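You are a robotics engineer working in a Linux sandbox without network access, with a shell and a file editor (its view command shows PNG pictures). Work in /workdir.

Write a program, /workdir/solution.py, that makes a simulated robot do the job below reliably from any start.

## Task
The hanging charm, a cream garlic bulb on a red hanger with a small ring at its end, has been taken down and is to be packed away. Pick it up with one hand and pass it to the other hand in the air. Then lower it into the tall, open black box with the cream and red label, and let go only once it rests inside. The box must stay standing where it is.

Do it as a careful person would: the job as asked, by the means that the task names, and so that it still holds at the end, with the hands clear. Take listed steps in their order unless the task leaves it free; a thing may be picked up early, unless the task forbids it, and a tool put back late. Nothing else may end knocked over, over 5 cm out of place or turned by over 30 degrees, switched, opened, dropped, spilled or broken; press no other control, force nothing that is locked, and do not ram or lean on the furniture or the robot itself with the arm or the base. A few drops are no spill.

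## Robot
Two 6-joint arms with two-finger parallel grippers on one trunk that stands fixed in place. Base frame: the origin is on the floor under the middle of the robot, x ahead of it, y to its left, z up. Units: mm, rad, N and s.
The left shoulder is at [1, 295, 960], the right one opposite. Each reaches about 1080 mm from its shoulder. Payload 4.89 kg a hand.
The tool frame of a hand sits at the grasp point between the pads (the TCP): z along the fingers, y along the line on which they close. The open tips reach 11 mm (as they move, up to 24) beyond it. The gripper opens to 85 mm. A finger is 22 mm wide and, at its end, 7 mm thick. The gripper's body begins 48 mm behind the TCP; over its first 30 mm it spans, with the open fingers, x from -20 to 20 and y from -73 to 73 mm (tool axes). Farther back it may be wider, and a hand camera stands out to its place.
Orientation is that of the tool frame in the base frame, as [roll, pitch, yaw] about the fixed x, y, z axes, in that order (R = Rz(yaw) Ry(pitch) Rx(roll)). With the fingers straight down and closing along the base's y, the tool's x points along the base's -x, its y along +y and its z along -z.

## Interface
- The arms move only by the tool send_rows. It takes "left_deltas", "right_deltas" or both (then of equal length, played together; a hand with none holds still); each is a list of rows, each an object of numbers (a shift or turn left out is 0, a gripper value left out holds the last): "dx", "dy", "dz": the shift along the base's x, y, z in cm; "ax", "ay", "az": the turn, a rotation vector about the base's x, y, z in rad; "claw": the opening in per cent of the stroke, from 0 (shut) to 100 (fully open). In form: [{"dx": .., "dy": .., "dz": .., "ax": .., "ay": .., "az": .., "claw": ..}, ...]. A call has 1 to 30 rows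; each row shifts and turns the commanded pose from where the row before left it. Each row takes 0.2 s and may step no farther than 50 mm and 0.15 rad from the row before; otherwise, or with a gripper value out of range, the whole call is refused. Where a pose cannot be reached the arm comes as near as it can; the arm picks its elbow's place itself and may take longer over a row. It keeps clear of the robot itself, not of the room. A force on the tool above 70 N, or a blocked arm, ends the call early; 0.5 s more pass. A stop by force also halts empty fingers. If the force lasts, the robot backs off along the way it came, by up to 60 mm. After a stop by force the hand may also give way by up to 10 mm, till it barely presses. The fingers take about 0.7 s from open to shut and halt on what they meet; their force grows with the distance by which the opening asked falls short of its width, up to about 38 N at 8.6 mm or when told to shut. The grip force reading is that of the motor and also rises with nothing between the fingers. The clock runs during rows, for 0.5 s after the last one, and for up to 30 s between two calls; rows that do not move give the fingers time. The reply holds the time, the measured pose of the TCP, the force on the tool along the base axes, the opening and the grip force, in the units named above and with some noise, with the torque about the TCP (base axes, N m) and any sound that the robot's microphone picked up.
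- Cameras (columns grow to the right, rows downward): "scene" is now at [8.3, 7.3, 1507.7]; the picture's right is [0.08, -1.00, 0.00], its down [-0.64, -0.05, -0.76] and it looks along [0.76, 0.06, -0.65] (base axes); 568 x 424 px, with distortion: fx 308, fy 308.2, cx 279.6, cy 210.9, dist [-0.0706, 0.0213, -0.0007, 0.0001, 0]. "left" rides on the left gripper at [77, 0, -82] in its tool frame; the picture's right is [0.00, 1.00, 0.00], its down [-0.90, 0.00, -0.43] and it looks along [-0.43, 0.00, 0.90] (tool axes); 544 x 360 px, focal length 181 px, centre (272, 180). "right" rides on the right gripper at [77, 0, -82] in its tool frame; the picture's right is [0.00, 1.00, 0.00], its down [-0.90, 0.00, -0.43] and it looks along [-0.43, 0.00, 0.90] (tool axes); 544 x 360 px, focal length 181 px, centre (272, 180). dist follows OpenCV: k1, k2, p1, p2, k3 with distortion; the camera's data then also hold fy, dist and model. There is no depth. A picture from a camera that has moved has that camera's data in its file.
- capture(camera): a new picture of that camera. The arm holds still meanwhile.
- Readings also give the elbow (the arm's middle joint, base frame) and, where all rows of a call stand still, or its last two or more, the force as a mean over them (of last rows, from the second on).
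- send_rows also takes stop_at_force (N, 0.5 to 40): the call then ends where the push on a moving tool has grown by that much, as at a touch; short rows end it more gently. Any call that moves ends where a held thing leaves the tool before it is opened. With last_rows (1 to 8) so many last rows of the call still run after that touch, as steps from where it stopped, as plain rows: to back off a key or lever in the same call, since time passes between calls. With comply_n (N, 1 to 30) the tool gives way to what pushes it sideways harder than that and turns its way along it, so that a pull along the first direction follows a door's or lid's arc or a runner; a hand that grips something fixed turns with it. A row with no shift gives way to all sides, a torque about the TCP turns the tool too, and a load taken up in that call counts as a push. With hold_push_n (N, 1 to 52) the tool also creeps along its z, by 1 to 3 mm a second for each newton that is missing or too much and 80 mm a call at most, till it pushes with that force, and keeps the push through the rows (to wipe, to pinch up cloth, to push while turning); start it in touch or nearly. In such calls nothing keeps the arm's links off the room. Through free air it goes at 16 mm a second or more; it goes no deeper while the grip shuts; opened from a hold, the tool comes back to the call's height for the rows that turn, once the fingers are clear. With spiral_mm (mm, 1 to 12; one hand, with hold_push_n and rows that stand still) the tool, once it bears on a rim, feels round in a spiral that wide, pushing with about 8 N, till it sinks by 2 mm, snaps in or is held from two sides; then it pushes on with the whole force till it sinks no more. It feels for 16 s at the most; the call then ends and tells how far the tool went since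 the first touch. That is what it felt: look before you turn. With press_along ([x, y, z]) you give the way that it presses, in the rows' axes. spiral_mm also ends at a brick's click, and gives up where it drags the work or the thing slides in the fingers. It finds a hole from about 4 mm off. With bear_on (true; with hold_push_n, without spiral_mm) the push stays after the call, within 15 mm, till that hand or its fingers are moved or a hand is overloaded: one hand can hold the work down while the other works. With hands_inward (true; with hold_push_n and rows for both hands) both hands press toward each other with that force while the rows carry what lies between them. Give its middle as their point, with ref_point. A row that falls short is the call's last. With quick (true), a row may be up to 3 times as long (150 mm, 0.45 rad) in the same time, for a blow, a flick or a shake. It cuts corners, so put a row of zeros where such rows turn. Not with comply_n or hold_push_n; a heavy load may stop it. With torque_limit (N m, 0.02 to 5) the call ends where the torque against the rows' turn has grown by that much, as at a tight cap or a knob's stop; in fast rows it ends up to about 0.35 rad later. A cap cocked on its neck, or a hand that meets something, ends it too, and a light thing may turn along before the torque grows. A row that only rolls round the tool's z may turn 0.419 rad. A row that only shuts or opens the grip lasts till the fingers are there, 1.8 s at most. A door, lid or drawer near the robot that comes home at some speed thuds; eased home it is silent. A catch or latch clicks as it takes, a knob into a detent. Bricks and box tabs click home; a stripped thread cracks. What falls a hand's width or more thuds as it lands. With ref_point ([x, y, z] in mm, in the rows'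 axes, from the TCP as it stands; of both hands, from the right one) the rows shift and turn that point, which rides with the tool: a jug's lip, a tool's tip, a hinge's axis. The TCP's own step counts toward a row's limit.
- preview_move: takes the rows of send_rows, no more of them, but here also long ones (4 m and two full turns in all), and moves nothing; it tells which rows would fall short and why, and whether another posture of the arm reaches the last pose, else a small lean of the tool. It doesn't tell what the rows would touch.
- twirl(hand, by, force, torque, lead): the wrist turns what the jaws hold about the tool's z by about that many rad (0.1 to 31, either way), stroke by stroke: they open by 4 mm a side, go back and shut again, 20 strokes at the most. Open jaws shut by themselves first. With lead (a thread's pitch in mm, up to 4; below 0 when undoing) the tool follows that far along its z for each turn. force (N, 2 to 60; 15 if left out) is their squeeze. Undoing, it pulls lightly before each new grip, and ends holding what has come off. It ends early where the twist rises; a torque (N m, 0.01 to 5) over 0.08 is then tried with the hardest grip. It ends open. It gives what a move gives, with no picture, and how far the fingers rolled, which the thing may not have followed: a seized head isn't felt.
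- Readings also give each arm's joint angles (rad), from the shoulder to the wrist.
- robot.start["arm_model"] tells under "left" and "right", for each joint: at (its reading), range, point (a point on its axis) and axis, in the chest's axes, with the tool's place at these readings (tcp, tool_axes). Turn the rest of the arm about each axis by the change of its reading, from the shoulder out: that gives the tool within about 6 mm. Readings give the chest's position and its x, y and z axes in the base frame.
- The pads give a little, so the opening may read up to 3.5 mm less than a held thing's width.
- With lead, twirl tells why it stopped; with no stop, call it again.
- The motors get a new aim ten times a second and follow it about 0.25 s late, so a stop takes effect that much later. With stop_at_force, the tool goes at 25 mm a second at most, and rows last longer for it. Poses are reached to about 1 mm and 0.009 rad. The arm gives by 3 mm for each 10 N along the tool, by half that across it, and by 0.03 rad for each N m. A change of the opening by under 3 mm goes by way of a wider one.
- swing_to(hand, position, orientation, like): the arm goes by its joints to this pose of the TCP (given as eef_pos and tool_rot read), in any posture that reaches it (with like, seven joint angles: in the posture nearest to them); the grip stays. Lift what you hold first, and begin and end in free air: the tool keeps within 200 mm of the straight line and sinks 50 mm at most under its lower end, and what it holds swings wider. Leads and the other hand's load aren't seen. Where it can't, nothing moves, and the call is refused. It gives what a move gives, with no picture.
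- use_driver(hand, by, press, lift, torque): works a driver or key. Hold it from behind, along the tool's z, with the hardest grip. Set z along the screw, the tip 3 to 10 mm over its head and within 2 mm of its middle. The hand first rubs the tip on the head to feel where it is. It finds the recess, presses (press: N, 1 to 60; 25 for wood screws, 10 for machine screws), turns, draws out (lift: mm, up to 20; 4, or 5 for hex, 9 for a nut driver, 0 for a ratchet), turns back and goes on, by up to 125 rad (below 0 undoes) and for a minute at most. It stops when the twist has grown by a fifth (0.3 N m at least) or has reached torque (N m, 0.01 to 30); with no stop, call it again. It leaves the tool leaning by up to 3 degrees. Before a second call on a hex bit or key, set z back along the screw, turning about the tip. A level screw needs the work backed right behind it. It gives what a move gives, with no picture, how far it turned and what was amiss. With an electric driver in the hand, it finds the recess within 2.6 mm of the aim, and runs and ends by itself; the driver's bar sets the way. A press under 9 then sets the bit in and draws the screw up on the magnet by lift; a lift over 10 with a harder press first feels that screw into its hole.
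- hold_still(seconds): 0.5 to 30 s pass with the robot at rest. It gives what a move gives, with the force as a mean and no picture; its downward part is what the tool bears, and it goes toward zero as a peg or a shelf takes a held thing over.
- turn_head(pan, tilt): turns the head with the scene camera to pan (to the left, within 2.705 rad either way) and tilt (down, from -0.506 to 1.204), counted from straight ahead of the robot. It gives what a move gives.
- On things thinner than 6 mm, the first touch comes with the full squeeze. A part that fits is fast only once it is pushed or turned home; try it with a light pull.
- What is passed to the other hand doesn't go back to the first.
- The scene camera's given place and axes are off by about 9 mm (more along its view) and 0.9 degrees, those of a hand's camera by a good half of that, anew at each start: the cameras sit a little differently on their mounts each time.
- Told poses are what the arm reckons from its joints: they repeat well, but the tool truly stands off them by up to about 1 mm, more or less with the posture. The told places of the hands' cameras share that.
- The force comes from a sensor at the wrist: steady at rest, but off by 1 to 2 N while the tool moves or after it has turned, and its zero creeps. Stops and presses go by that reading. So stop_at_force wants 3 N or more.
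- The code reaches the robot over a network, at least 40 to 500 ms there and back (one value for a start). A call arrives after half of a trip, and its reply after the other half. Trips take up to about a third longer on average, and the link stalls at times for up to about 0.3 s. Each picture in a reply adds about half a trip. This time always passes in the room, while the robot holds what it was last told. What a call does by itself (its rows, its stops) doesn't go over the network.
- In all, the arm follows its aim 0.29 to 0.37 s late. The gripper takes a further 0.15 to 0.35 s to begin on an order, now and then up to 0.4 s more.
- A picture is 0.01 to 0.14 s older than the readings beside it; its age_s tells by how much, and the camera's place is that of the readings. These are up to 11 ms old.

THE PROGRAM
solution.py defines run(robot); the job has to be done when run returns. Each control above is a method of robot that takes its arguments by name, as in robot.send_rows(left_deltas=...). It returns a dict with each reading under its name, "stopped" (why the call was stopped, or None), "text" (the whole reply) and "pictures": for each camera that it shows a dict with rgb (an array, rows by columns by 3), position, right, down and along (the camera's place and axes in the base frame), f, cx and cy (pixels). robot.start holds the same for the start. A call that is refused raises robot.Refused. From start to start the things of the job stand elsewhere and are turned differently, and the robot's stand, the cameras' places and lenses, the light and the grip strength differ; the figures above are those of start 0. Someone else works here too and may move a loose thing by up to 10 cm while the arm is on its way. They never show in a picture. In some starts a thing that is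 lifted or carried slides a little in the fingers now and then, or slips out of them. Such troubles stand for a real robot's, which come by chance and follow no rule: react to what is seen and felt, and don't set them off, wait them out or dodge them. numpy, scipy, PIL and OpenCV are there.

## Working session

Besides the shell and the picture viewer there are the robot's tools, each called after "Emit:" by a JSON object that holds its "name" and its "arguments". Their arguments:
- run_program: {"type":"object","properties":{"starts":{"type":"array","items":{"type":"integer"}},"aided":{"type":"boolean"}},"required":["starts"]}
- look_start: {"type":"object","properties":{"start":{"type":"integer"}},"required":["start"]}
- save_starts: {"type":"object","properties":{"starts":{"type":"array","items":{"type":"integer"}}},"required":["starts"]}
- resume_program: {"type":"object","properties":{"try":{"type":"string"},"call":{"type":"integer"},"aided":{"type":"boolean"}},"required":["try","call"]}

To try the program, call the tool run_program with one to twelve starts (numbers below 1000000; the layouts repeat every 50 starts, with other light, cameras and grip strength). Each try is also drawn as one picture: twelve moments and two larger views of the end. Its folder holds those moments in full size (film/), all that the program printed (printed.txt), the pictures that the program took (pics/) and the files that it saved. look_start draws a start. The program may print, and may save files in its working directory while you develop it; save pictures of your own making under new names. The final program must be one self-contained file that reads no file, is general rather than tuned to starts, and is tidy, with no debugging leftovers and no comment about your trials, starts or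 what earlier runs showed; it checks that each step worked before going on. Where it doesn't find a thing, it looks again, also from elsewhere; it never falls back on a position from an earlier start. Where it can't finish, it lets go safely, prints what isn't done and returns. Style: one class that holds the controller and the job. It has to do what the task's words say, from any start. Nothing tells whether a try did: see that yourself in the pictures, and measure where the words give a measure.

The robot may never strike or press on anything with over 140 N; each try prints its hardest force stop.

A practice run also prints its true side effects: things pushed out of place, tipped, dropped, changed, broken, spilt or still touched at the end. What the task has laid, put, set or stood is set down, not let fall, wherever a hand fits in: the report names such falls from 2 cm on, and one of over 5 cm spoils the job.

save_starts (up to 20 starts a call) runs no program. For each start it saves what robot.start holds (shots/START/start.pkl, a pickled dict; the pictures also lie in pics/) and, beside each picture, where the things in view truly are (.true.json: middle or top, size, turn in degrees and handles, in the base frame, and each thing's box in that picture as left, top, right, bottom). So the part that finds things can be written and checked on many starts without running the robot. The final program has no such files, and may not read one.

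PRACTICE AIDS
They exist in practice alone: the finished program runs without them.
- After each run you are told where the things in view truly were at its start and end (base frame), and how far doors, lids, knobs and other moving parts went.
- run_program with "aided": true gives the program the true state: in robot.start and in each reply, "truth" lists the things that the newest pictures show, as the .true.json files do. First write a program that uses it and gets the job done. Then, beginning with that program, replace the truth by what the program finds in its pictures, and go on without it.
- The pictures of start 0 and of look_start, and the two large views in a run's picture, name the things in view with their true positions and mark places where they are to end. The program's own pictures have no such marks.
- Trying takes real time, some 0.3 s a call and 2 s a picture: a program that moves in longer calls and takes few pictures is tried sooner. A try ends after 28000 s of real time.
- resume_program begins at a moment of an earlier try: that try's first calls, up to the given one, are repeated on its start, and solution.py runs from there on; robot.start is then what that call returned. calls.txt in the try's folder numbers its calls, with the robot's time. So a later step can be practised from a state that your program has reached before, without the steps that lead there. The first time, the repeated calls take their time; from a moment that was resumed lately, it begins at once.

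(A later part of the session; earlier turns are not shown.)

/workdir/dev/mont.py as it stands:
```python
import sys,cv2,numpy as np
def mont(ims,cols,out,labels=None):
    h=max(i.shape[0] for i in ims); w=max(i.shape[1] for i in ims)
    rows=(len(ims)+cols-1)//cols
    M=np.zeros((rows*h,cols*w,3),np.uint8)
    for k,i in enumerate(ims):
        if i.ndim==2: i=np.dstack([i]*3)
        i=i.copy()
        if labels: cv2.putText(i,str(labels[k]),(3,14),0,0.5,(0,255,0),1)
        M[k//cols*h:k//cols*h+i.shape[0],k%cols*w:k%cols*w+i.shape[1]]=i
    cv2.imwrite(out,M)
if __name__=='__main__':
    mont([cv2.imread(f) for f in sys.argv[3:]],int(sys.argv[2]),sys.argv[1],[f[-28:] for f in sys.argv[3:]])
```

```bash
cd /workdir/dev && cat p4_plan.py p5_job.py dbg.py lib.py
```

```text
    # ------------------------------------------------------------------ planning

    def strain(self, hand, pos, rot):
        """A cost that grows as poses near the edge of what the arm can do; infinite beyond it."""
        slack = self.slack(hand, pos, rot)
        return np.where(slack > 0, (np.maximum(0.45 - slack, 0) / 0.25) ** 2, np.inf)

    def effort(self, hand, pos, rot):
        """How far the joints have to turn from where they are."""
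        now = self.inverse(hand, *self.pose(hand))[0]
        return np.linalg.norm(self.inverse(hand, pos, rot)[0] - now, axis=-1)

    def frame_along(self, axis, roll):
        """Frames with x along an axis and, before they are rolled about it, z downward."""
        side = self.unit(np.cross(axis, self.UP + [1e-3, 0, 0]))
        return self.turn(axis, roll) @ np.stack([axis, side, np.cross(axis, side)], -1)

    def stem_grip(self, foot, axis, roll, slant=0.52, depth=STEM_DEPTH):
        """Tool poses with the pads on the stem, the fingers slanting toward the bulb."""
        rot = self.frame_along(axis, roll) @ self.turn(np.array([0.0, -1.0, 0.0]), slant)
        return foot + self.STEM_AT * axis - np.asarray(depth)[..., None] * rot[..., 2], rot

    def plan_bulb_grip(self, hand):
        """The best way for a hand to take the lying charm by its bulb: cost, pose and opening."""
        foot, axis = self.charm
        skew, roll, pitch, depth = self.choices(
            np.arange(-0.6, 0.61, 0.15), np.arange(-0.45, 0.46, 0.075), np.arange(0, 1.0, 0.12), [10, 13, 16])
        rot = (self.turn(self.UP, skew) @ self.frame_along(self.unit(axis * [1, 1, 0]), roll)
               @ self.turn(np.array([0.0, 1.0, 0.0]), pitch))
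        pos = foot + self.BULB_AT * axis - depth[:, None] * rot[..., 2]
        cost = (skew / 0.25) ** 2 + (roll / 0.3) ** 2 + ((pitch - 0.55) / 0.4) ** 2 + (depth - 10) / 5
        return self.best_pick(hand, pos, rot, cost, 2 * self.BULB_RADIUS, 64.0, 3.0)

    def best_pick(self, hand, pos, rot, cost, shut, opening, floor):
        """Of some grips on the lying charm, the cheapest that can be reached and is clear."""
        hover = self.hover(pos, rot)
        cost = cost + np.maximum(self.strain(hand, pos, rot), self.strain(hand, hover, rot))
        best = np.inf, None, opening
        for k in np.argsort(cost):
            if cost[k] >= best[0]:
                break
            balls = self.hand_balls(hand, np.linspace(pos[k], hover[k], 3), np.array([rot[k]] * 3), opening)
            low = min(self.above_counter(*balls)[0],
                      self.above_counter(*self.hand_balls(hand, pos[k], rot[k], shut)))
            gap = self.off_box(*balls).min()
            total = cost[k] + max(25 - gap, 0) / 8
            if low > floor and gap > 6 and total < best[0]:
                best = total, (pos[k], rot[k]), opening
        return best

    def hover(self, pos, rot):
        """Where a hand waits before it goes down to a grip on the counter."""
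        return pos - 55 * rot[..., 2] + 25 * self.UP

    def plan_pass(self):
        """The giver's pose for the pass, and the taker's roll about the charm."""
        giver, foot, axis = self.held
        taker = self.OTHER[giver]
        start = self.pose(giver)[0]
        x, y, z = self.choices(np.arange(700, 1001, 40.0), np.arange(-280, 281, 40.0), [110, 150, 190])
        spots = np.c_[x, y, self.top + z]
        to_box = np.linalg.norm(spots[:, :2] - self.box[:2], axis=1)
        spot_cost = (z / 60 + (np.linalg.norm((spots - start)[:, :2], axis=1) + 0.5 * to_box) / 150
                     + (np.maximum(160 - self.inland(spots), 0) / 35) ** 2
                     + (np.maximum(200 - to_box, 0) / 50) ** 2)
        spot, azimuth, rise, roll = self.choices(
            np.argsort(spot_cost)[:60], -self.SIDE[giver] * np.arange(0.8, 2.4, 0.25),
            np.arange(0, 0.8, 0.25), np.arange(-1.2, 1.21, 0.3))
        axes = self.heading(azimuth, rise)
        feet = spots[spot] - self.BULB_AT * axes
        side = self.unit(np.cross(self.UP, axis))
        rot = self.frame_along(axes, roll) @ np.array([axis, side, np.cross(axis, side)])
        pos = feet - rot @ foot
        cost = spot_cost[spot] + self.strain(giver, pos, rot) + self.effort(giver, pos, rot)
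        give, roll = self.choices(np.argsort(cost)[:5000], np.arange(-1.5, 1.51, 0.25))
        grip_pos, grip_rot = self.stem_grip(feet[give], axes[give], roll)
        cost = cost[give] + 2 * self.strain(taker, grip_pos, grip_rot) + 2 * grip_rot[:, 2, 2]
        for k in np.argsort(cost)[:min(3000, np.isfinite(cost).sum())]:
            pose = pos[give[k]], rot[give[k]]
            charm = self.charm_balls(feet[give[k]], axes[give[k]])
            if self.off_box(*charm) > 30 and self.pass_is_clear(pose, (grip_pos[k], grip_rot[k]), 30):
                return pose, roll[k]
        raise RuntimeError("no pose was found in which to pass the charm")

    def pass_is_clear(self, give, grip, margin):
        """Whether both hands are clear of the room and of each other, in the pass and drawn back."""
        giver, balls = self.held[0], []
        for hand, (pos, rot), width in ((giver, give, 70), (self.OTHER[giver], grip, 40)):
            way = pos - np.array([[0], [60]]) * rot[:, 2], np.array([rot, rot])
            centres, radii = self.hand_balls(hand, *way, width)
            gap = min(self.off_box(centres, radii).min(), self.above_counter(centres, radii).min() - 25)
            if gap < margin or self.slack(hand, *way).min() < 0:
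                return False
            balls.append((centres[0], radii))
        return self.apart(*balls) > 0.7 * margin

    def inland(self, points):
        """How far points are from the edge of the counter, as far as it was seen."""
        edges = ConvexHull(self.bare[:, :2]).equations
        return 25 - np.max(points[:, :2] @ edges[:, :2].T + edges[:, 2], 1)

    def plan_stow(self, near=None):
        """The tool pose that stands the held charm on the box's floor with most room to spare."""
        hand, foot, axis = self.held
        side = self.unit(np.cross(self.UP, axis))
        upright = np.array([np.cross(side, axis), side, axis])
        opening = self.width(hand) + self.RELEASE

        def poses(x):
            tilt = Rotation.from_rotvec(x[:, :3] * [1, 1, 0]).as_matrix()
            rot = tilt @ self.turn(self.UP, x[:, 2]) @ upright
            axes = tilt[..., 2]
            rest = np.hypot(self.BULB_AT * axes[:, 2], self.BULB_RADIUS * np.hypot(*axes[:, :2].T))
            feet = np.c_[self.box[:2] + x[:, 3:], self.top + self.BOX_WALL + rest] - self.BULB_AT * axes
            return feet - rot @ foot, rot, feet, axes

        def gaps(pos, rot, feet, axes):
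            hand_gap = self.off_box(*self.hand_balls(hand, pos - 2 * self.UP, rot, opening), hollow=True)
            return np.minimum(hand_gap, self.off_box(*self.charm_balls(feet, axes), hollow=True) + 1)

        def score(x):
            pos, rot, feet, axes = poses(x)
            slack = np.minimum(self.slack(hand, pos, rot), self.slack(hand, pos + self.ENTRY * self.UP, rot))
            turn = 0.3 * self.effort(hand, pos, rot) if near is None else 4 * self.effort(hand, near, rot)
            return (np.minimum(gaps(pos, rot, feet, axes), 11) - turn
                    - (np.maximum(0.25 - slack, 0) / 0.1) ** 2 - 20 * (slack < 0))

        seeds = self.random.uniform(-1, 1, (2500, 5)) * [0.35, 0.35, np.pi, 10, 10]
        best = poses(self.climb(score, seeds, [0.06, 0.06, 0.1, 3, 3])[0][None])
        pos, rot = best[0][0], best[1][0]
        print("stow plan", gaps(*best), np.degrees(np.arccos([best[3][0, 2], -rot[2, 2]])), self.inverse(hand, pos + self.ENTRY * self.UP, rot)[0])  #D
        reached = min(self.slack(hand, pos, rot), self.slack(hand, pos + self.ENTRY * self.UP, rot)) > 0
        return (pos, rot) if reached and gaps(*best)[0] > 2 else None

    def plan_view(self, hand, target, sight, other):
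        """A pose from which a hand's camera sees a point along a line, clear of the other hand."""
        azimuth, rise, distance, roll = self.choices(
            np.arange(-2.4, 2.41, 0.2), [-0.3, -0.5, -0.7, -1.0, -1.3], [250, 300], np.arange(0, 6.2, 0.4))
        line = self.heading(azimuth, rise)
        rot = self.frame_along(line, roll) @ self.turn(np.array([0.0, 1.0, 0.0]), np.pi / 2 + 0.15)
        pos = target - distance[:, None] * line - rot @ [77, 0, -82]
        cost = (self.strain(hand, pos, rot) + 0.5 * self.effort(hand, pos, rot) + distance / 100
                - 6 * np.abs(line @ sight))
        other = self.hand_balls(self.OTHER[hand], *other, self.STROKE)
        for k in np.argsort(cost)[:np.isfinite(cost).sum()]:
            balls = self.hand_balls(hand, pos[k], rot[k], self.STROKE)
            if self.above_counter(*balls) > 110 and self.off_box(*balls) > 60 and self.apart(balls, other).min() > 40:
                return pos[k], rot[k]
        return self.lookout(hand, 0)

    def lookout(self, hand, k):
        """One of the poses from which a hand's camera overlooks the counter."""
        x, y, z, azimuth, lean, yaw = self.LOOKOUTS[k]
        side = self.SIDE[hand]
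        height = self.pose(hand)[0][2].clip(1250, 1280) if self.top is None else self.top + z
        return np.array([x, side * y, height]), self.attitude(side * azimuth, lean, side * yaw)

    # ------------------------------------------------------------------ the job

    def overlook(self, k):
        self.travel({hand: self.lookout(hand, k) for hand in self.HANDS},
                    dict.fromkeys(self.HANDS, self.STROKE))
        return self.look()

    def survey(self):
        """Measure the counter and the cameras, and look for the box and the charm."""
        views = self.overlook(0)
        self.top = self.find_counter(views)
        views += self.overlook(2) + self.overlook(1)
        self.calibrate(views)
        self.track_box(views)
        self.charm = self.find_charm(views)

    def search(self):
        """Look from one place after another until the box and the charm are found."""
        views = []
        for k in range(len(self.LOOKOUTS)):
            views += self.overlook(k)
            if self.track_box(views):
                self.charm = self.find_charm(views)
                if self.charm:
                    return
        raise RuntimeError("the charm was not found")

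    def pick(self):
        """Take the charm off the counter, looking again until the fingers are around it."""
        hand = min(self.HANDS, key=lambda h: self.plan_bulb_grip(h)[0])
        for _ in range(4):
            _, grip, opening = self.plan_bulb_grip(hand)
            if grip is None:
                raise RuntimeError("the charm lies where no grip reaches it")
            self.travel({hand: (self.hover(*grip), grip[1])}, {hand: opening})
            views = self.look()
            self.track_box(views)
            if self.follow_lying(views) < 8:
                break
        _, grip, opening = self.plan_bulb_grip(hand)
        touched = self.slide(hand, *grip, 5, touch=8)
        if touched or self.follow_lying(self.look(hand)) > 6:
            self.slide(hand, self.hover(*grip), grip[1], 15)
            raise RuntimeError("the fingers did not get around the charm")
        self.set_fingers(hand, 0)
        if not self.BULB_WIDTHS[0] < self.width(hand) < self.BULB_WIDTHS[1]:
            self.charm = None
            self.set_fingers(hand, opening)
            self.slide(hand, self.hover(*grip), grip[1], 15)
            raise RuntimeError("the fingers missed the charm")
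        self.take(hand, *self.charm)
        self.slide(hand, self.hover(*grip), grip[1], 15)
        self.track_held(self.look(hand))

    def follow_lying(self, views):
        """Bring the lying charm's pose up to date, and tell how far it is from where it was."""
        foot, axis = self.charm
        fit = self.fit_lying(views, foot + 66 * axis)
        self.charm = fit[0] if fit else self.find_charm(views)
        if self.charm is None:
            return np.inf
        return max(np.linalg.norm(self.charm[0] - foot + s * (self.charm[1] - axis))
                   for s in (self.BULB_AT, self.STEM_AT))

    def pass_over(self):
        """The free hand takes the stem in the air; only then does the other let go of the bulb."""
        giver = self.held[0]
        taker = self.OTHER[giver]
        (pos, rot), roll = self.plan_pass()
        grip = self.stem_grip(pos + rot @ self.held[1], rot @ self.held[2], roll)
        self.travel({giver: (pos, rot), taker: (grip[0] - 60 * grip[1][:, 2], grip[1])}, {taker: 40})
        for _ in range(4):
            if not self.track_held(self.look()):
                raise RuntimeError("the charm was not seen in the hand")
            grip = self.stem_grip(*self.held_charm(), roll)
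            if np.linalg.norm(grip[0] - self.pose(taker)[0]) < 2:
                break
            self.slide(taker, *grip, 5, touch=6)
        self.set_fingers(taker, 0)
        self.check_grip()
        if not self.STEM_WIDTHS[0] < self.width(taker) < self.STEM_WIDTHS[1]:
            self.set_fingers(taker, 40)
            self.slide(taker, grip[0] - 60 * grip[1][:, 2], grip[1], 15)
            raise RuntimeError("the second hand did not get the stem")
        self.take(taker, *self.held_charm())
        self.taker = taker
        self.set_fingers(giver, 70)
        self.slide(giver, pos - 60 * rot[:, 2], rot, 15)

    def stow(self):
        """Lower the charm until the box's floor bears it, let go and draw the hand out."""
        hand = self.held[0]
        watcher = self.OTHER[hand]
        pos, rot = self.plan_stow()
        above = pos + self.ENTRY * self.UP
        target = np.r_[self.box[:2], self.top + self.BOX_HEIGHT + 40]
        watch = self.plan_view(watcher, target, rot[:, 1], (np.linspace(pos, above, 3), np.array([rot] * 3)))
        self.travel({hand: (above, rot), watcher: watch}, {watcher: self.STROKE})
        for _ in range(4):
            views = self.look()
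            self.track_box(views)
            self.track_held(views)
            pos, rot = self.plan_stow(self.pose(hand)[0])
            shift = np.linalg.norm(pos + self.ENTRY * self.UP - self.pose(hand)[0])
            self.travel({hand: (pos + self.ENTRY * self.UP, rot)})
            if shift < 8:
                break
        touched = self.slide(hand, pos + 10 * self.UP, rot, 5, touch=4)
        touched = touched or self.slide(hand, pos - 8 * self.UP, rot, 1, touch=3)
        print("touch", touched, self.pose(hand)[0] - pos)  #D
        self.track_box(self.look())
        self.held = None
        self.set_fingers(hand, self.width(hand) + self.RELEASE)
        out = self.pose(hand)[0] - 30 * rot[:, 2]
        self.slide(hand, out, rot, 5)
        self.slide(hand, out + 70 * self.UP, rot, 20)
        self.set_fingers(hand, self.STROKE)
        self.look()
        return True

    def run(self):
        self.survey()
        for _ in range(8):
            try:
                if not self.held:
                    if self.charm is None or self.box is None:
                        self.search()
                    self.pick()
                if self.taker is None:
                    self.pass_over()
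                if self.stow():
                    return
            except RuntimeError as trouble:
                print(trouble)
                if self.taker and not self.held:
                    self.search()
                    return


def run(robot):
    CharmPacker(robot).run()


import pickle, time
np.set_printoptions(precision=2, suppress=True, linewidth=200)
_log = open("log.txt", "w")
_print = print
def print(*a):
    _print(*a, file=_log, flush=True)
class Link:
    def __init__(s, r): s.r, s.start, s.Refused, s.truth = r, r.start, r.Refused, {}
    def __getattr__(s, n):
        def f(**k):
            r = getattr(s.r, n)(**k); s.__dict__["n"] = s.__dict__.get("n", 0) + 1
            if n == "capture":
                for t in r.get("truth", []): s.truth[t["name"]] = t
            else:
                ex = [l for l in r["text"].split("\n") if not l.startswith(("time", "left_", "right_", "chest", "head", "left joints", "right joints"))]
                print(f"  #{s.n} {n} t={r['time']} L{r['left_eef_pos']} w{r['left_width']} F{r['left_wrist_force']} R{r['right_eef_pos']} w{r['right_width']} F{r['right_wrist_force']}", *ex)
            return r
        return f
def run(robot):
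    link = Link(robot); c = CharmPacker(link); saved = []; fits = []; S = []
    def ce(p):
        t = link.truth.get("garlic charm")
        if p is None: return ("NONE", t and t["centre"])
        m = p[0] + 71 * p[1]; tilt = np.degrees(np.arccos(p[1][2]))
        return (m.round(1), "az", round(np.degrees(np.arctan2(p[1][1], p[1][0]))), "tilt", round(tilt)) + (("ERR", (m - t["centre"]).round(1), round(tilt - t["tilt"], 1)) if t else ())
    def be():
        t = link.truth.get("recipe box")
        return (c.box,) + (("ERR", (c.box[:2] - t["centre"][:2]).round(1), round((np.degrees(c.box[2]) - t["yaw"] + 45) % 180 - 45, 1)) if t and c.box is not None else ())
    def wrap(name, before=None, after=None):
        if not hasattr(c, name): return
        f = getattr(c, name)
        def g(*a, **k):
            if before: before(*a)
            try: r = f(*a, **k)
            except RuntimeError as e:
                if not getattr(e, "seen", 0): e.seen = 1; S.append(f"!{str(e)[:60]}@{c.state['time']:.0f}"); print("RAISE", name, e)
                raise
            if after: after(r)
            return r
        setattr(c, name, g)
    def pop():
        x = list(fits); fits.clear(); return x
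    def save(vs):
        saved.append(1)
        pickle.dump(dict(views=[{k: (v[k].astype(np.uint8) if k == "rgb" else v[k]) for k in ("hand", "rgb", "f", "centre", "place", "axes", "hands")} for v in vs], truth=dict(link.truth), state={k: v for k, v in c.state.items() if k != "pictures"},
                         vars={k: v for k, v in c.__dict__.items() if k not in ("robot", "state") and not callable(v)}), open(f"look{len(saved):02d}.pkl", "wb"))
        print("look", len(saved))
    wrap("look", lambda *a: link.truth.clear(), save)
    for n in ("fit_box", "fit_charm"): wrap(n, None, lambda r: fits.append(np.array(c.dbg)))
    wrap("calibrate", None, lambda r: print("top", round(c.top, 1), len(c.bare), c.mounts))
    wrap("track_box", None, lambda r: print("BOX", r, *be(), *pop()))
    wrap("find_charm", None, lambda r: print("FIND", *ce(r), *pop()))
    wrap("find_in_box", None, lambda r: print("INBOX", *ce(r), *pop()))
    wrap("follow_lying", None, lambda r: print("LYING", round(r, 1), *ce(c.charm), *pop()))
    wrap("track_held", None, lambda r: print("HELD", r, *ce(c.held_charm()), *pop(), "in hand", c.held[1] + c.held[2] * (17 if c.width(c.held[0]) > 28 else 104), c.held[2]))
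    for n in ("survey", "search", "pick", "pass_over", "stow", "lay_down", "draw_near", "give_up", "withdraw"):
        wrap(n, lambda *a, n=n: (print("==", n), S.append(n)))
    if "HOOK" in globals(): HOOK(c, link)
    try: c.run()
    finally: _print(" ".join(S))
import numpy as np, pickle, glob, json, cv2, sys, time, os
from mont import mont
np.set_printoptions(precision=2,suppress=True,linewidth=170)
D=os.path.dirname(os.path.abspath(__file__))
src=''.join(open(f).read() for f in sorted(glob.glob(D+'/p[0-9]_*.py')))
open(D+'/whole.py','w').write(src)
from whole import *
class Fake:
    def __init__(s,n): s.start=pickle.load(open(f'{D}/../shots/{n%50 if n%50<20 else 0}/start.pkl','rb'))
def survey(d):
    n=int(d.split('start')[-1]); c=CharmPacker(Fake(n)); V=[]; T={}
    for f in sorted(glob.glob(d+'/cap*.pkl')):
        r=pickle.load(open(f,'rb')); h,p=list(r['pictures'].items())[0]
        if h=='scene': continue
        c.state=r['state']; v=c.make_view(h,p); v['raw']=r; V.append(v)
        v['truth']={t['name']:t for t in r.get('truth',[])}
        for t in r.get('truth',[]): T.setdefault(t['name'],t)
    return c,V,T
def crop(c,v,X,half,s=3,img=None):
    m=np.round(c.project(v,np.asarray(X,float))); im=v['rgb'][:,:,::-1] if img is None else img
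    M=np.array([[s,0,(half-m[0])*s],[0,s,(half-m[1])*s]],float)
    o=np.clip(cv2.warpAffine(im,M,(int(2*half*s),)*2,flags=cv2.INTER_CUBIC),0,255).astype(np.uint8)
    return o,lambda P:np.round((c.project(v,np.asarray(P,float))-m+half)*s).astype(int)
def drawbox(c,im,pr,b,col):
    k=pr(c.box_corners(np.asarray(b,float)))
    for i in range(4):
        for p,q in((i,(i+1)%4),(i+4,(i+1)%4+4),(i,i+4)): cv2.line(im,tuple(map(int,k[p])),tuple(map(int,k[q])),col)
```

Emit:
{"name": "run_program", "arguments": {"starts": [1,2,3,4,5,6,7,8,9,10,11,12], "aided": true}}

```text
start 1: the program ran to its end; ended at 112 s after 48 calls; force stops 0; side effects: none; picture: runs/007_start1/film.png
truly, at the start (base frame, mm): garlic charm middle [880.0, 96.0, 955.0], turned -167.0 degrees; recipe box middle [815.0, -233.0, 1002.0], turned -30.0 degrees
truly, at the end (base frame, mm): garlic charm middle [811.0, -246.0, 1012.0], turned 164.0 degrees; recipe box middle [815.0, -233.0, 1002.0], turned -30.0 degrees; potato masher middle [1090.0, -120.0, 970.0], turned -86.0 degrees; utensil drawer middle [943.0, 56.0, 772.0], slid to 0.0 (shut 0.0, open 360.0); tuna chunk middle [1217.0, -192.0, 957.0], turned 126.0 degrees; tuna chunk middle [1209.0, -217.0, 957.0], turned -162.0 degrees
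truly, parts that move: utensil drawer slides from 0 (shut) to 360 (open) mm: 0 at the start, 0 to 0 on the way, 0 at the end; kitchen scale tare button slides from 0 (shut) to 2 (open) mm: -0 at the start, -0 to -0 on the way, -0 at the end; cutlery drawer slides from 0 (shut) to 360 (open) mm: 0 at the start, 0 to 0 on the way, 0 at the end
survey pick pass_over stow

start 2: the program ran to its end; ended at 109 s after 49 calls; force stops 0; side effects: none; picture: runs/007_start2/film.png
truly, at the start (base frame, mm): garlic charm middle [830.0, 96.0, 955.0], turned -167.0 degrees; recipe box middle [842.0, -81.0, 1002.0], turned 97.0 degrees
truly, at the end (base frame, mm): garlic charm middle [857.0, -76.0, 1012.0], turned -71.0 degrees; recipe box middle [842.0, -81.0, 1002.0], turned 97.0 degrees; potato masher middle [1040.0, -120.0, 970.0], turned -86.0 degrees; tuna chunk middle [1167.0, -192.0, 957.0], turned 126.0 degrees; tuna chunk middle [1159.0, -217.0, 957.0], turned -162.0 degrees; opened tuna can middle [1180.0, -210.0, 960.0], turned -70.0 degrees; utensil drawer middle [893.0, 57.0, 772.0], slid to 0.0 (shut 0.0, open 360.0); tuna chunk middle [1193.0, -192.0, 957.0], turned 54.0 degrees; tuna chunk middle [1180.0, -232.0, 957.0], turned -90.0 degrees; kitchen scale tare button middle [1034.0, 225.0, 959.0], slid to -0.0 (shut 0.0, open 2.0); garlic clove middle [1200.0, -1.0, 951.0], turned 0.0 degrees; garlic ramekin middle [1200.0, 20.0, 958.0], turned -90.0 degrees; tuna chunk middle [1201.0, -217.0, 957.0], turned -18.0 degrees; garlic clove middle [1200.0, 41.0, 951.0], turned -180.0 degrees; garlic clove middle [1221.0, 20.0, 951.0], turned 90.0 degrees; bottle cap middle [1240.0, -120.0, 948.0], turned -90.0 degrees
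truly, parts that move: utensil drawer slides from 0 (shut) to 360 (open) mm: 0 at the start, 0 to 0 on the way, 0 at the end; kitchen scale tare button slides from 0 (shut) to 2 (open) mm: -0 at the start, -0 to -0 on the way, -0 at the end
survey pick pass_over stow

start 3: the program ran to its end; ended at 90 s after 44 calls; force stops 0; side effects: none; picture: runs/007_start3/film.png
truly, at the start (base frame, mm): garlic charm middle [880.0, 96.0, 955.0], turned -167.0 degrees; recipe box middle [833.0, -68.0, 1002.0], turned -151.0 degrees
truly, at the end (base frame, mm): garlic charm middle [843.0, -77.0, 1011.0], turned -137.0 degrees; recipe box middle [833.0, -68.0, 1002.0], turned -151.0 degrees; potato masher middle [1090.0, -120.0, 970.0], turned -86.0 degrees; kitchen scale tare button middle [1084.0, 225.0, 959.0], slid to -0.0 (shut 0.0, open 2.0); utensil drawer middle [943.0, 56.0, 772.0], slid to 0.0 (shut 0.0, open 360.0); kitchen scale middle [1170.0, 280.0, 949.0], turned -90.0 degrees; tuna chunk middle [1217.0, -192.0, 957.0], turned 126.0 degrees; tuna chunk middle [1209.0, -217.0, 957.0], turned -162.0 degrees
truly, parts that move: utensil drawer slides from 0 (shut) to 360 (open) mm: 0 at the start, 0 to 0 on the way, 0 at the end; kitchen scale tare button slides from 0 (shut) to 2 (open) mm: -0 at the start, -0 to -0 on the way, -0 at the end
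survey pick pass_over stow

start 4: the program crashed; ended at 69 s after 31 calls; force stops 0; side effects: garlic charm is still touched; picture: runs/007_start4/film.png
truly, at the start (base frame, mm): garlic charm middle [880.0, 146.0, 955.0], turned -167.0 degrees; recipe box middle [879.0, 2.0, 1002.0], turned 64.0 degrees
truly, at the end (base frame, mm): garlic charm middle [893.0, 4.0, 1163.0], turned -117.0 degrees; recipe box middle [879.0, 2.0, 1002.0], turned 64.0 degrees; potato masher middle [1090.0, -70.0, 970.0], turned -86.0 degrees; kitchen scale tare button middle [1084.0, 275.0, 959.0], slid to -0.0 (shut 0.0, open 2.0); utensil drawer middle [943.0, 106.0, 772.0], slid to 0.0 (shut 0.0, open 360.0); garlic clove middle [1229.0, 70.0, 951.0], turned -90.0 degrees; tuna chunk middle [1217.0, -142.0, 957.0], turned 126.0 degrees; tuna chunk middle [1209.0, -167.0, 957.0], turned -162.0 degrees; garlic clove middle [1250.0, 49.0, 951.0], turned 0.0 degrees; garlic ramekin middle [1250.0, 70.0, 958.0], turned -90.0 degrees; garlic clove middle [1250.0, 91.0, 951.0], turned -180.0 degrees
truly, parts that move: utensil drawer slides from 0 (shut) to 360 (open) mm: 0 at the start, 0 to 0 on the way, 0 at the end; kitchen scale tare button slides from 0 (shut) to 2 (open) mm: -0 at the start, -0 to -0 on the way, -0 at the end
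survey pick pass_over stow
Traceback (most recent call last):
  File "solution.py", line 1019, in run
    try: c.run()
         ~~~~~^^
  File "solution.py", line 948, in run
    if self.stow():
       ~~~~~~~~~^^
  File "solution.py", line 994, in g
    try: r = f(*a, **k)
             ~^^^^^^^^^
  File "solution.py", line 920, in stow
    pos, rot = self.plan_stow(self.pose(hand)[0])
    ^^^^^^^^
TypeError: cannot unpack non-iterable NoneType object

start 5: the program crashed; ended at 55 s after 27 calls; force stops 0; side effects: garlic charm is still touched; picture: runs/007_start5/film.png
truly, at the start (base frame, mm): garlic charm middle [880.0, 46.0, 955.0], turned -167.0 degrees; recipe box middle [907.0, -120.0, 1002.0], turned -2.0 degrees
truly, at the end (base frame, mm): garlic charm middle [901.0, 67.0, 1066.0], turned 170.0 degrees; recipe box middle [907.0, -120.0, 1002.0], turned -2.0 degrees; kitchen scale tare button middle [1084.0, 175.0, 959.0], slid to -0.0 (shut 0.0, open 2.0); potato masher middle [1090.0, -170.0, 970.0], turned -86.0 degrees; kitchen scale middle [1170.0, 230.0, 949.0], turned -90.0 degrees; utensil drawer middle [943.0, 6.0, 772.0], slid to 0.0 (shut 0.0, open 360.0); garlic ramekin middle [1250.0, -30.0, 958.0], turned -90.0 degrees; garlic clove middle [1250.0, -51.0, 951.0], turned 0.0 degrees; garlic clove middle [1271.0, -30.0, 951.0], turned 90.0 degrees
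truly, parts that move: kitchen scale tare button slides from 0 (shut) to 2 (open) mm: -0 at the start, -0 to -0 on the way, -0 at the end; utensil drawer slides from 0 (shut) to 360 (open) mm: 0 at the start, 0 to 0 on the way, 0 at the end
survey pick pass_over stow
Traceback (most recent call last):
  File "solution.py", line 1019, in run
    try: c.run()
         ~~~~~^^
  File "solution.py", line 948, in run
    if self.stow():
       ~~~~~~~~~^^
  File "solution.py", line 994, in g
    try: r = f(*a, **k)
             ~^^^^^^^^^
  File "solution.py", line 911, in stow
    pos, rot = self.plan_stow()
    ^^^^^^^^
TypeError: cannot unpack non-iterable NoneType object

start 6: the program ran to its end; ended at 89 s after 44 calls; force stops 0; side effects: none; picture: runs/007_start6/film.png
truly, at the start (base frame, mm): garlic charm middle [880.0, 96.0, 955.0], turned -167.0 degrees; recipe box middle [913.0, -273.0, 1002.0], turned 132.0 degrees
truly, at the end (base frame, mm): garlic charm middle [923.0, -273.0, 1012.0], turned -151.0 degrees; recipe box middle [913.0, -273.0, 1002.0], turned 132.0 degrees; potato masher middle [1090.0, -120.0, 970.0], turned -86.0 degrees; tuna chunk middle [1209.0, -217.0, 957.0], turned -162.0 degrees; tuna chunk middle [1217.0, -192.0, 957.0], turned 126.0 degrees; tuna chunk middle [1230.0, -232.0, 957.0], turned -90.0 degrees; opened tuna can middle [1230.0, -210.0, 960.0], turned -70.0 degrees; tuna chunk middle [1243.0, -192.0, 957.0], turned 54.0 degrees; tuna chunk middle [1251.0, -217.0, 957.0], turned -18.0 degrees; utensil drawer middle [943.0, 56.0, 772.0], slid to 0.0 (shut 0.0, open 360.0); pasta serving bowl middle [1204.0, -543.0, 1017.0], turned -90.0 degrees; garlic ramekin middle [1250.0,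 20.0, 958.0], turned -90.0 degrees; garlic clove middle [1250.0, 41.0, 951.0], turned -180.0 degrees
truly, parts that move: utensil drawer slides from 0 (shut) to 360 (open) mm: 0 at the start, 0 to 0 on the way, 0 at the end; kitchen scale tare button slides from 0 (shut) to 2 (open) mm: -0 at the start, -0 to -0 on the way, -0 at the end; cutlery drawer slides from 0 (shut) to 360 (open) mm: 0 at the start, 0 to 0 on the way, 0 at the end
survey pick pass_over stow

start 7: the program crashed; ended at 69 s after 30 calls; force stops 0; side effects: garlic charm is still touched; picture: runs/007_start7/film.png
truly, at the start (base frame, mm): garlic charm middle [880.0, 46.0, 955.0], turned -167.0 degrees; recipe box middle [805.0, -362.0, 1002.0], turned -113.0 degrees
truly, at the end (base frame, mm): garlic charm middle [886.0, 71.0, 1077.0], turned -179.0 degrees; recipe box middle [805.0, -362.0, 1002.0], turned -113.0 degrees; kitchen scale tare button middle [1084.0, 175.0, 959.0], slid to -0.0 (shut 0.0, open 2.0); potato masher middle [1090.0, -170.0, 970.0], turned -86.0 degrees; utensil drawer middle [943.0, 6.0, 772.0], slid to 0.0 (shut 0.0, open 360.0); kitchen scale middle [1170.0, 230.0, 949.0], turned -90.0 degrees; garlic ramekin middle [1250.0, -30.0, 958.0], turned -90.0 degrees; garlic clove middle [1250.0, -51.0, 951.0], turned 0.0 degrees; garlic clove middle [1271.0, -30.0, 951.0], turned 90.0 degrees
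truly, parts that move: kitchen scale tare button slides from 0 (shut) to 2 (open) mm: -0 at the start, -0 to -0 on the way, -0 at the end; utensil drawer slides from 0 (shut) to 360 (open) mm: 0 at the start, 0 to 0 on the way, 0 at the end
survey pick pass_over stow
Traceback (most recent call last):
  File "solution.py", line 1019, in run
    try: c.run()
         ~~~~~^^
  File "solution.py", line 948, in run
    if self.stow():
       ~~~~~~~~~^^
  File "solution.py", line 994, in g
    try: r = f(*a, **k)
             ~^^^^^^^^^
  File "solution.py", line 911, in stow
    pos, rot = self.plan_stow()
    ^^^^^^^^
TypeError: cannot unpack non-iterable NoneType object

start 8: the program crashed; ended at 75 s after 38 calls; force stops 0; side effects: garlic charm is still touched; picture: runs/007_start8/film.png
truly, at the start (base frame, mm): garlic charm middle [930.0, 146.0, 955.0], turned -167.0 degrees; recipe box middle [840.0, -82.0, 1002.0], turned 165.0 degrees
truly, at the end (base frame, mm): garlic charm middle [849.0, -74.0, 1157.0], turned -97.0 degrees; recipe box middle [840.0, -82.0, 1002.0], turned 165.0 degrees; potato masher middle [1140.0, -70.0, 970.0], turned -86.0 degrees
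truly, parts that move: kitchen scale tare button slides from 0 (shut) to 2 (open) mm: -0 at the start, -0 to -0 on the way, -0 at the end; utensil drawer slides from 0 (shut) to 360 (open) mm: 0 at the start, 0 to 0 on the way, 0 at the end
survey pick pass_over stow
Traceback (most recent call last):
  File "solution.py", line 1019, in run
    try: c.run()
         ~~~~~^^
  File "solution.py", line 948, in run
    if self.stow():
       ~~~~~~~~~^^
  File "solution.py", line 994, in g
    try: r = f(*a, **k)
             ~^^^^^^^^^
  File "solution.py", line 920, in stow
    pos, rot = self.plan_stow(self.pose(hand)[0])
    ^^^^^^^^
TypeError: cannot unpack non-iterable NoneType object

start 9: the program ran to its end; ended at 97 s after 44 calls; force stops 0; side effects: none; picture: runs/007_start9/film.png
truly, at the start (base frame, mm): garlic charm middle [880.0, 146.0, 955.0], turned -167.0 degrees; recipe box middle [783.0, -89.0, 1002.0], turned -78.0 degrees
truly, at the end (base frame, mm): garlic charm middle [797.0, -90.0, 1014.0], turned 107.0 degrees; recipe box middle [783.0, -89.0, 1002.0], turned -78.0 degrees; potato masher middle [1090.0, -70.0, 970.0], turned -86.0 degrees; utensil drawer middle [943.0, 106.0, 772.0], slid to 0.0 (shut 0.0, open 360.0)
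truly, parts that move: utensil drawer slides from 0 (shut) to 360 (open) mm: 0 at the start, 0 to 0 on the way, 0 at the end; kitchen scale tare button slides from 0 (shut) to 2 (open) mm: -0 at the start, -0 to -0 on the way, -0 at the end
survey pick pass_over stow

start 10: the program ran to its end; ended at 89 s after 44 calls; force stops 0; side effects: none; picture: runs/007_start10/film.png
truly, at the start (base frame, mm): garlic charm middle [880.0, 46.0, 955.0], turned -167.0 degrees; recipe box middle [865.0, -227.0, 1002.0], turned 156.0 degrees
truly, at the end (base frame, mm): garlic charm middle [875.0, -226.0, 1014.0], turned 128.0 degrees; recipe box middle [865.0, -227.0, 1002.0], turned 156.0 degrees; potato masher middle [1090.0, -170.0, 970.0], turned -86.0 degrees; tuna chunk middle [1209.0, -267.0, 957.0], turned -162.0 degrees; tuna chunk middle [1217.0, -242.0, 957.0], turned 126.0 degrees; opened tuna can middle [1230.0, -260.0, 960.0], turned -70.0 degrees; tuna chunk middle [1230.0, -282.0, 957.0], turned -90.0 degrees; utensil drawer middle [943.0, 6.0, 772.0], slid to 0.0 (shut 0.0, open 360.0); tuna chunk middle [1243.0, -242.0, 957.0], turned 54.0 degrees; tuna chunk middle [1251.0, -267.0, 957.0], turned -18.0 degrees; garlic clove middle [1229.0, -30.0, 951.0], turned -90.0 degrees
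truly, parts that move: utensil drawer slides from 0 (shut) to 360 (open) mm: 0 at the start, 0 to 0 on the way, 0 at the end; kitchen scale tare button slides from 0 (shut) to 2 (open) mm: -0 at the start, -0 to -0 on the way, -0 at the end
survey pick pass_over stow

start 11: the program crashed; ended at 70 s after 37 calls; force stops 0; side effects: garlic charm is still touched; picture: runs/007_start11/film.png
truly, at the start (base frame, mm): garlic charm middle [880.0, 96.0, 955.0], turned -167.0 degrees; recipe box middle [903.0, -312.0, 1002.0], turned -76.0 degrees
truly, at the end (base frame, mm): garlic charm middle [921.0, -323.0, 1163.0], turned 172.0 degrees; recipe box middle [903.0, -312.0, 1002.0], turned -76.0 degrees; potato masher middle [1090.0, -120.0, 970.0], turned -86.0 degrees; tuna chunk middle [1209.0, -217.0, 957.0], turned -162.0 degrees; tuna chunk middle [1217.0, -192.0, 957.0], turned 126.0 degrees; opened tuna can middle [1230.0, -210.0, 960.0], turned -70.0 degrees; tuna chunk middle [1230.0, -232.0, 957.0], turned -90.0 degrees; tuna chunk middle [1243.0, -192.0, 957.0], turned 54.0 degrees; utensil drawer middle [943.0, 57.0, 772.0], slid to 0.0 (shut 0.0, open 360.0); pasta serving bowl middle [1204.0, -543.0, 1017.0], turned -90.0 degrees; tuna chunk middle [1251.0, -217.0, 957.0], turned -18.0 degrees; garlic ramekin middle [1250.0, 20.0, 958.0], turned -90.0 degrees
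truly, parts that move: utensil drawer slides from 0 (shut) to 360 (open) mm: 0 at the start, 0 to 0 on the way, 0 at the end; kitchen scale tare button slides from 0 (shut) to 2 (open) mm: -0 at the start, -0 to -0 on the way, -0 at the end
survey pick pass_over stow
Traceback (most recent call last):
  File "solution.py", line 1019, in run
    try: c.run()
         ~~~~~^^
  File "solution.py", line 948, in run
    if self.stow():
       ~~~~~~~~~^^
  File "solution.py", line 994, in g
    try: r = f(*a, **k)
             ~^^^^^^^^^
  File "solution.py", line 920, in stow
    pos, rot = self.plan_stow(self.pose(hand)[0])
    ^^^^^^^^
TypeError: cannot unpack non-iterable NoneType object

start 12: the program ran to its end; ended at 83 s after 41 calls; force stops 0; side effects: none; picture: runs/007_start12/film.png
truly, at the start (base frame, mm): garlic charm middle [880.0, 96.0, 955.0], turned -167.0 degrees; recipe box middle [873.0, -254.0, 1002.0], turned -180.0 degrees
truly, at the end (base frame, mm): garlic charm middle [879.0, -262.0, 1014.0], turned 148.0 degrees; recipe box middle [873.0, -254.0, 1002.0], turned 180.0 degrees; potato masher middle [1090.0, -120.0, 970.0], turned -86.0 degrees; tuna chunk middle [1209.0, -217.0, 957.0], turned -162.0 degrees; tuna chunk middle [1217.0, -192.0, 957.0], turned 126.0 degrees; tuna chunk middle [1230.0, -232.0, 957.0], turned -90.0 degrees; opened tuna can middle [1230.0, -210.0, 960.0], turned -70.0 degrees; tuna chunk middle [1243.0, -192.0, 957.0], turned 54.0 degrees; utensil drawer middle [943.0, 57.0, 772.0], slid to 0.0 (shut 0.0, open 360.0); tuna chunk middle [1251.0, -217.0, 957.0], turned -18.0 degrees
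truly, parts that move: utensil drawer slides from 0 (shut) to 360 (open) mm: 0 at the start, 0 to 0 on the way, 0 at the end; kitchen scale tare button slides from 0 (shut) to 2 (open) mm: -0 at the start, -0 to -0 on the way, -0 at the end; cutlery drawer slides from 0 (shut) to 360 (open) mm: 0 at the start, 0 to 0 on the way, 0 at the end
survey pick pass_over stow
```

```bash
cd /workdir && for n in 1 2 4 5 7; do echo "--- $n"; grep -v '^  #\|^look' runs/007_start$n/log.txt | cut -c1-200; done
```

```text
--- 1
== survey
top 940.9 1019 {'left': array([ 2.98, -1.34, -5.72, -0.  ,  0.  , -0.01]), 'right': array([ 5.72, -1.34, -9.17,  0.  , -0.01, -0.  ])}
BOX True [ 813.79 -233.58    2.62] ERR [-1.2 -0.6] 0.2 [0.42 4.44] [0.05 3.29] [0.02 1.5 ]
FIND [879.6  96.5 955.9] az -86 tilt 96 ERR [-0.4  0.5  0.9] -0.0 [0.27 0.82 6.   5.04] [-0.07  0.61  1.    0.35] [-0.04  0.54  1.    0.34]
== pick
BOX True [ 814.53 -233.5     2.63] ERR [-0.5 -0.5] 0.6 [0.44 1.  ] [0.1  1.35] [0.04 0.87] [0.44 1.  ]
LYING 1.1 [880.   97.1 956.6] az -86 tilt 96 ERR [-0.   1.1  1.6] -0.2 [0.37 0.89 2.   1.96]
LYING 2.7 [879.9  97.6 958.4] az -86 tilt 94 ERR [-0.1  1.6  3.4] -1.6 [0.46 0.7  1.   0.92]
HELD True [ 878.   125.2 1011.5] az -86 tilt 79 ERR [  0.   -1.8 -11.5] -16.8 [0.47 0.52 1.   0.76] in hand [-14.28   0.79  37.17] [ 0.92 -0.    0.4 ]
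== pass_over
HELD True [ 884.2  105.3 1064.6] az -97 tilt 104 ERR [ 0.2 -0.7  1.6] -1.9 [0.46 0.36 2.   1.33] in hand [-0.31  1.3  13.23] [ 0.78 -0.02  0.63]
HELD True [ 886.1  108.3 1062.3] az -99 tilt 107 ERR [ 2.1  2.3 -0.7] 0.7 [0.39 0.34 2.   1.23] in hand [-3.03 -1.05 12.63] [0.75 0.01 0.66]
HELD True [ 885.1  107.6 1064.6] az -98 tilt 107 ERR [1.1 1.6 1.6] 1.0 [0.39 0.26 2.   1.14] in hand [-0.95 -0.26 10.44] [ 0.75 -0.    0.66]
HELD True [ 884.3  105.4 1063.6] az -97 tilt 106 ERR [ 0.3 -0.6  0.6] -0.3 [0.4  0.28 2.   1.15] in hand [ 0.21  1.29 12.88] [ 0.76 -0.02  0.65]
== stow
stow plan [2.87] [22.01 38.22] [ 0.24  0.61  0.8   1.65  2.2  -2.  ]
detour (1, 0)
BOX True [ 814.55 -230.8     2.6 ] ERR [-0.4  2.2] -0.9 [0.33 1.03] [0.12 1.9 ] [0.11 0.85] [0.33 1.03]
HELD True [ 814.4 -244.8 1160.2] az -55 tilt 21 ERR [-0.6  1.2 -0.8] 0.9 [0.41 0.65 1.35 1.16] in hand [-1.   -0.03 15.44] [ 0.86  0.01 -0.52]
stow plan [3.4] [21.44 37.41] [ 0.24  0.61  0.79  1.64  2.18 -1.98]
touch True [-0.38 -0.76 -1.4 ]
BOX True [ 816.28 -233.36    2.62] ERR [ 1.3 -0.4] 0.4 [0.37 1.12] [0.1  0.87] [0.16 0.52] [0.37 1.12]
--- 2
== survey
top 940.7 856 {'left': array([ 1.6 , -1.53, -3.6 , -0.01,  0.  , -0.  ]), 'right': array([ 4.33,  4.66, -1.59,  0.01,  0.01,  0.  ])}
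BOX True [842.05 -79.53   1.71] ERR [0.1 1.5] 0.8 [0.39 5.48] [0.05 2.6 ] [0.09 2.12]
FIND [830.   97.2 955.2] az -85 tilt 97 ERR [-0.   1.2  0.2] 0.5 [0.34 0.77 5.83 5.08] [-0.13  0.68  1.09  0.36] [-0.15  0.65  1.    0.31]
== pick
BOX True [841.29 -81.33   1.68] ERR [-0.7 -0.3] -0.9 [0.37 1.33] [0.11 1.08] [0.25 0.4 ] [0.37 1.33]
LYING 3.3 [829.4  97.6 957.6] az -86 tilt 95 ERR [-0.6  1.6  2.6] -0.8 [0.4  0.6  1.89 1.54]
LYING 1.9 [830.3  97.8 956.1] az -86 tilt 95 ERR [0.3 1.8 1.1] -0.5 [0.46 0.7  1.   0.92]
HELD True [ 827.8  125.  1012.1] az -85 tilt 80 ERR [  0.8  -1.  -13.9] -16.0 [0.46 0.57 1.   0.79] in hand [-13.66   0.88  36.52] [ 0.91 -0.02  0.41]
== pass_over
HELD True [ 843.1   73.7 1079.2] az -101 tilt 89 ERR [-0.9  1.7  3.2] -1.8 [0.47 0.41 2.   1.43] in hand [ 0.22 -0.9  10.16] [0.79 0.02 0.61]
HELD True [ 842.6   75.  1080.4] az -98 tilt 88 ERR [-1.4  3.   4.4] -3.3 [0.47 0.28 2.   1.24] in hand [-0.14  2.33  8.84] [ 0.8  -0.03  0.6 ]
HELD True [ 843.6   75.6 1079. ] az -101 tilt 89 ERR [-0.4  3.6  3. ] -1.8 [0.43 0.34 2.   1.31] in hand [-1.4  -0.82  9.06] [0.79 0.02 0.61]
HELD True [ 843.5   72.3 1076.3] az -99 tilt 90 ERR [-0.5  0.3  0.3] -0.5 [0.42 0.35 2.   1.29] in hand [ 0.45  1.13 11.78] [ 0.77 -0.01  0.64]
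== stow
stow plan [2.63] [21.88 38.37] [0.1  0.7  0.67 1.72 0.98 2.14]
detour (1, 1)
BOX True [844.53 -81.49   1.7 ] ERR [ 2.5 -0.5] 0.4 [0.35 0.93] [0.18 0.54] [0.11 0.69] [0.35 0.93]
HELD True [ 847.2  -74.7 1160.8] az 67 tilt 23 ERR [-1.8 -0.7 -0.2] 0.7 [0.34 0.61 1.39 1.05] in hand [-0.7  -0.84 15.09] [ 0.87  0.02 -0.49]
stow plan [2.93] [22.86 38.08] [0.1  0.72 0.63 1.69 0.98 2.11]
touch True [ 0.1  -0.64 -0.67]
BOX True [841.81 -80.78   1.69] ERR [-0.2  0.2] 0.0 [0.34 1.09] [0.15 0.62] [0.14 1.19] [0.34 1.09]
--- 4
== survey
top 941.4 793 {'left': array([-4.63,  0.45, -2.06, -0.  , -0.  ,  0.01]), 'right': array([ 0.36, -5.72,  5.39, -0.  , -0.  ,  0.01])}
BOX True [878.7    2.64   1.12] ERR [-0.3  0.6] -0.1 [0.44 5.81] [0.07 3.12] [0.12 0.71]
FIND [880.6 148.3 956.2] az -87 tilt 96 ERR [0.6 2.3 1.2] -0.2 [0.28 0.72 5.31 4.15] [-0.11  0.36  2.89  0.39] [-0.04  0.71  1.    0.42]
== pick
BOX True [878.59   2.05   1.12] ERR [-0.4  0.1] -0.0 [0.41 1.46] [0.13 1.  ] [0.14 1.  ] [0.41 1.46]
LYING 3.4 [879.9 148.7 958.9] az -86 tilt 95 ERR [-0.1  2.7  3.9] -1.4 [0.35 0.51 1.76 1.21]
LYING 1.1 [880.1 149.1 958.6] az -87 tilt 94 ERR [0.1 3.1 3.6] -1.7 [0.46 0.69 1.   0.91]
HELD True [ 876.   176.8 1014.3] az -86 tilt 78 ERR [ -1.    0.8 -10.7] -18.5 [0.47 0.55 1.   0.74] in hand [-14.56   1.97  37.9 ] [ 0.93 -0.01  0.37]
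== pass_over
HELD True [ 842.8  151.1 1076.1] az -98 tilt 90 ERR [-2.2  1.1  2.1] -2.6 [0.45 0.45 2.   1.37] in hand [-0.05  3.03 13.98] [ 0.79 -0.01  0.61]
HELD True [ 843.3  151.1 1075.3] az -98 tilt 91 ERR [-1.7  1.1  1.3] -1.8 [0.37 0.42 2.   1.25] in hand [-0.12  2.86 13.77] [ 0.78 -0.01  0.62]
== stow
stow plan [2.72] [22.54 38.65] [0.28 0.82 0.55 2.01 1.38 2.84]
detour (1, 1)
BOX True [878.88   5.79   1.11] ERR [-0.1  3.8] -0.3 [0.39 1.28] [0.14 1.21] [0.08 0.94] [0.39 1.28]
HELD True [ 890.9    5.1 1163.1] az 31 tilt 25 ERR [-2.1  1.1  0.1] 0.3 [0.33 0.6  1.44 1.06] in hand [ 3.36 -0.24 16.85] [ 0.89  0.07 -0.44]
stow plan [0.67] [24.21 39.73] [0.27 0.8  0.58 2.05 1.34 2.84]
--- 5
== survey
top 939.5 796 {'left': array([-2.78,  1.91, -4.69,  0.01,  0.01,  0.  ]), 'right': array([ 0.71,  6.02, 12.38,  0.01,  0.  ,  0.01])}
BOX True [ 904.72 -117.95   -0.04] ERR [-2.3  2.1] -0.1 [0.36 5.73] [0.06 3.62] [0.02 2.56]
FIND [879.4  46.1 953.7] az -86 tilt 96 ERR [-0.6  0.1 -1.3] 0.1 [0.39 0.8  6.   5.64] [-0.09  0.62  1.02  0.34] [-0.11  0.62  1.    0.33]
== pick
BOX True [ 903.94 -120.19   -0.08] ERR [-3.1 -0.2] -2.7 [0.3  1.42] [0.1  1.42] [0.11 1.31] [0.3  1.42]
LYING 1.2 [879.   46.6 954.7] az -87 tilt 96 ERR [-1.   0.6 -0.3] 0.0 [0.41 0.86 2.   2.01]
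LYING 1.5 [879.3  46.5 955.5] az -86 tilt 95 ERR [-0.7  0.5  0.5] -1.0 [0.54 0.74 1.   1.03]
HELD True [ 875.9   76.3 1023.4] az -85 tilt 91 ERR [-1.1  0.3 -1.6] -5.4 [0.57 0.41 1.   0.78] in hand [-3.64  2.03 16.14] [ 0.82 -0.02  0.58]
== pass_over
HELD True [ 899.9   67.4 1068.4] az -90 tilt 80 ERR [-2.1  0.4  1.4] -1.3 [0.47 0.46 2.   1.46] in hand [ 1.52  2.85 10.67] [ 0.77 -0.01  0.63]
HELD True [ 900.    66.3 1068.2] az -89 tilt 79 ERR [-2.  -0.7  1.2] -2.0 [0.46 0.47 2.   1.48] in hand [ 1.87  2.96 11.99] [ 0.78 -0.02  0.62]
== stow
stow plan [1.79] [18.91 40.86] [ 0.3   0.86  0.46  1.87  2.06 -2.44]
--- 7
== survey
top 939.6 1030 {'left': array([ 1.49, -2.78, -0.53,  0.  ,  0.  ,  0.01]), 'right': array([-2.46,  0.58,  7.22, -0.01,  0.  ,  0.  ])}
BOX True [ 800.7  -355.43    1.12] ERR [-4.3  6.6] -2.8 [0.35 2.69] [0.07 3.02] [0.13 0.67]
FIND [879.9  47.  953.2] az -86 tilt 96 ERR [-0.1  1.  -1.8] 0.4 [0.25 0.79 6.   4.75] [-0.03  0.33  1.    0.2 ] [-0.04  0.36  1.    0.21]
== pick
BOX True [ 801.56 -354.8     1.08] ERR [-3.4  7.2] -5.2 [0.38 0.62] [0.11 1.4 ] [0.11 1.4 ] [0.38 0.62]
LYING 1.9 [879.4  45.9 954.7] az -86 tilt 96 ERR [-0.6 -0.1 -0.3] 0.3 [0.35 0.83 2.   1.86]
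LYING 1.5 [880.2  46.4 955.1] az -86 tilt 95 ERR [0.2 0.4 0.1] -1.2 [0.5  0.66 1.   0.9 ]
HELD True [ 877.3   77.1 1011.2] az -86 tilt 74 ERR [  0.3   0.1 -13.8] -21.7 [0.47 0.52 1.   0.74] in hand [-17.89   1.35  39.33] [ 0.95 -0.01  0.32]
== pass_over
HELD True [ 887.6   73.7 1076.6] az -98 tilt 90 ERR [ 0.6  2.7 -1.4] -4.6 [0.42 0.25 2.   1.1 ] in hand [-6.68 -1.36 13.92] [ 0.82 -0.01  0.57]
HELD True [ 891.    71.1 1065.5] az -102 tilt 77 ERR [  4.    0.1 -12.5] -18.4 [0.37 0.31 2.   1.1 ] in hand [-17.75  -0.97  36.52] [ 0.94 -0.03  0.35]
HELD True [ 890.2   70.6 1067.2] az -99 tilt 80 ERR [  3.2  -0.4 -10.8] -14.6 [0.46 0.17 2.   1.12] in hand [-14.6    0.1   31.73] [ 0.91 -0.04  0.41]
== stow
stow plan [1.69] [21.87 42.61] [ 0.11  0.79  0.43  1.1   2.31 -1.39]
```

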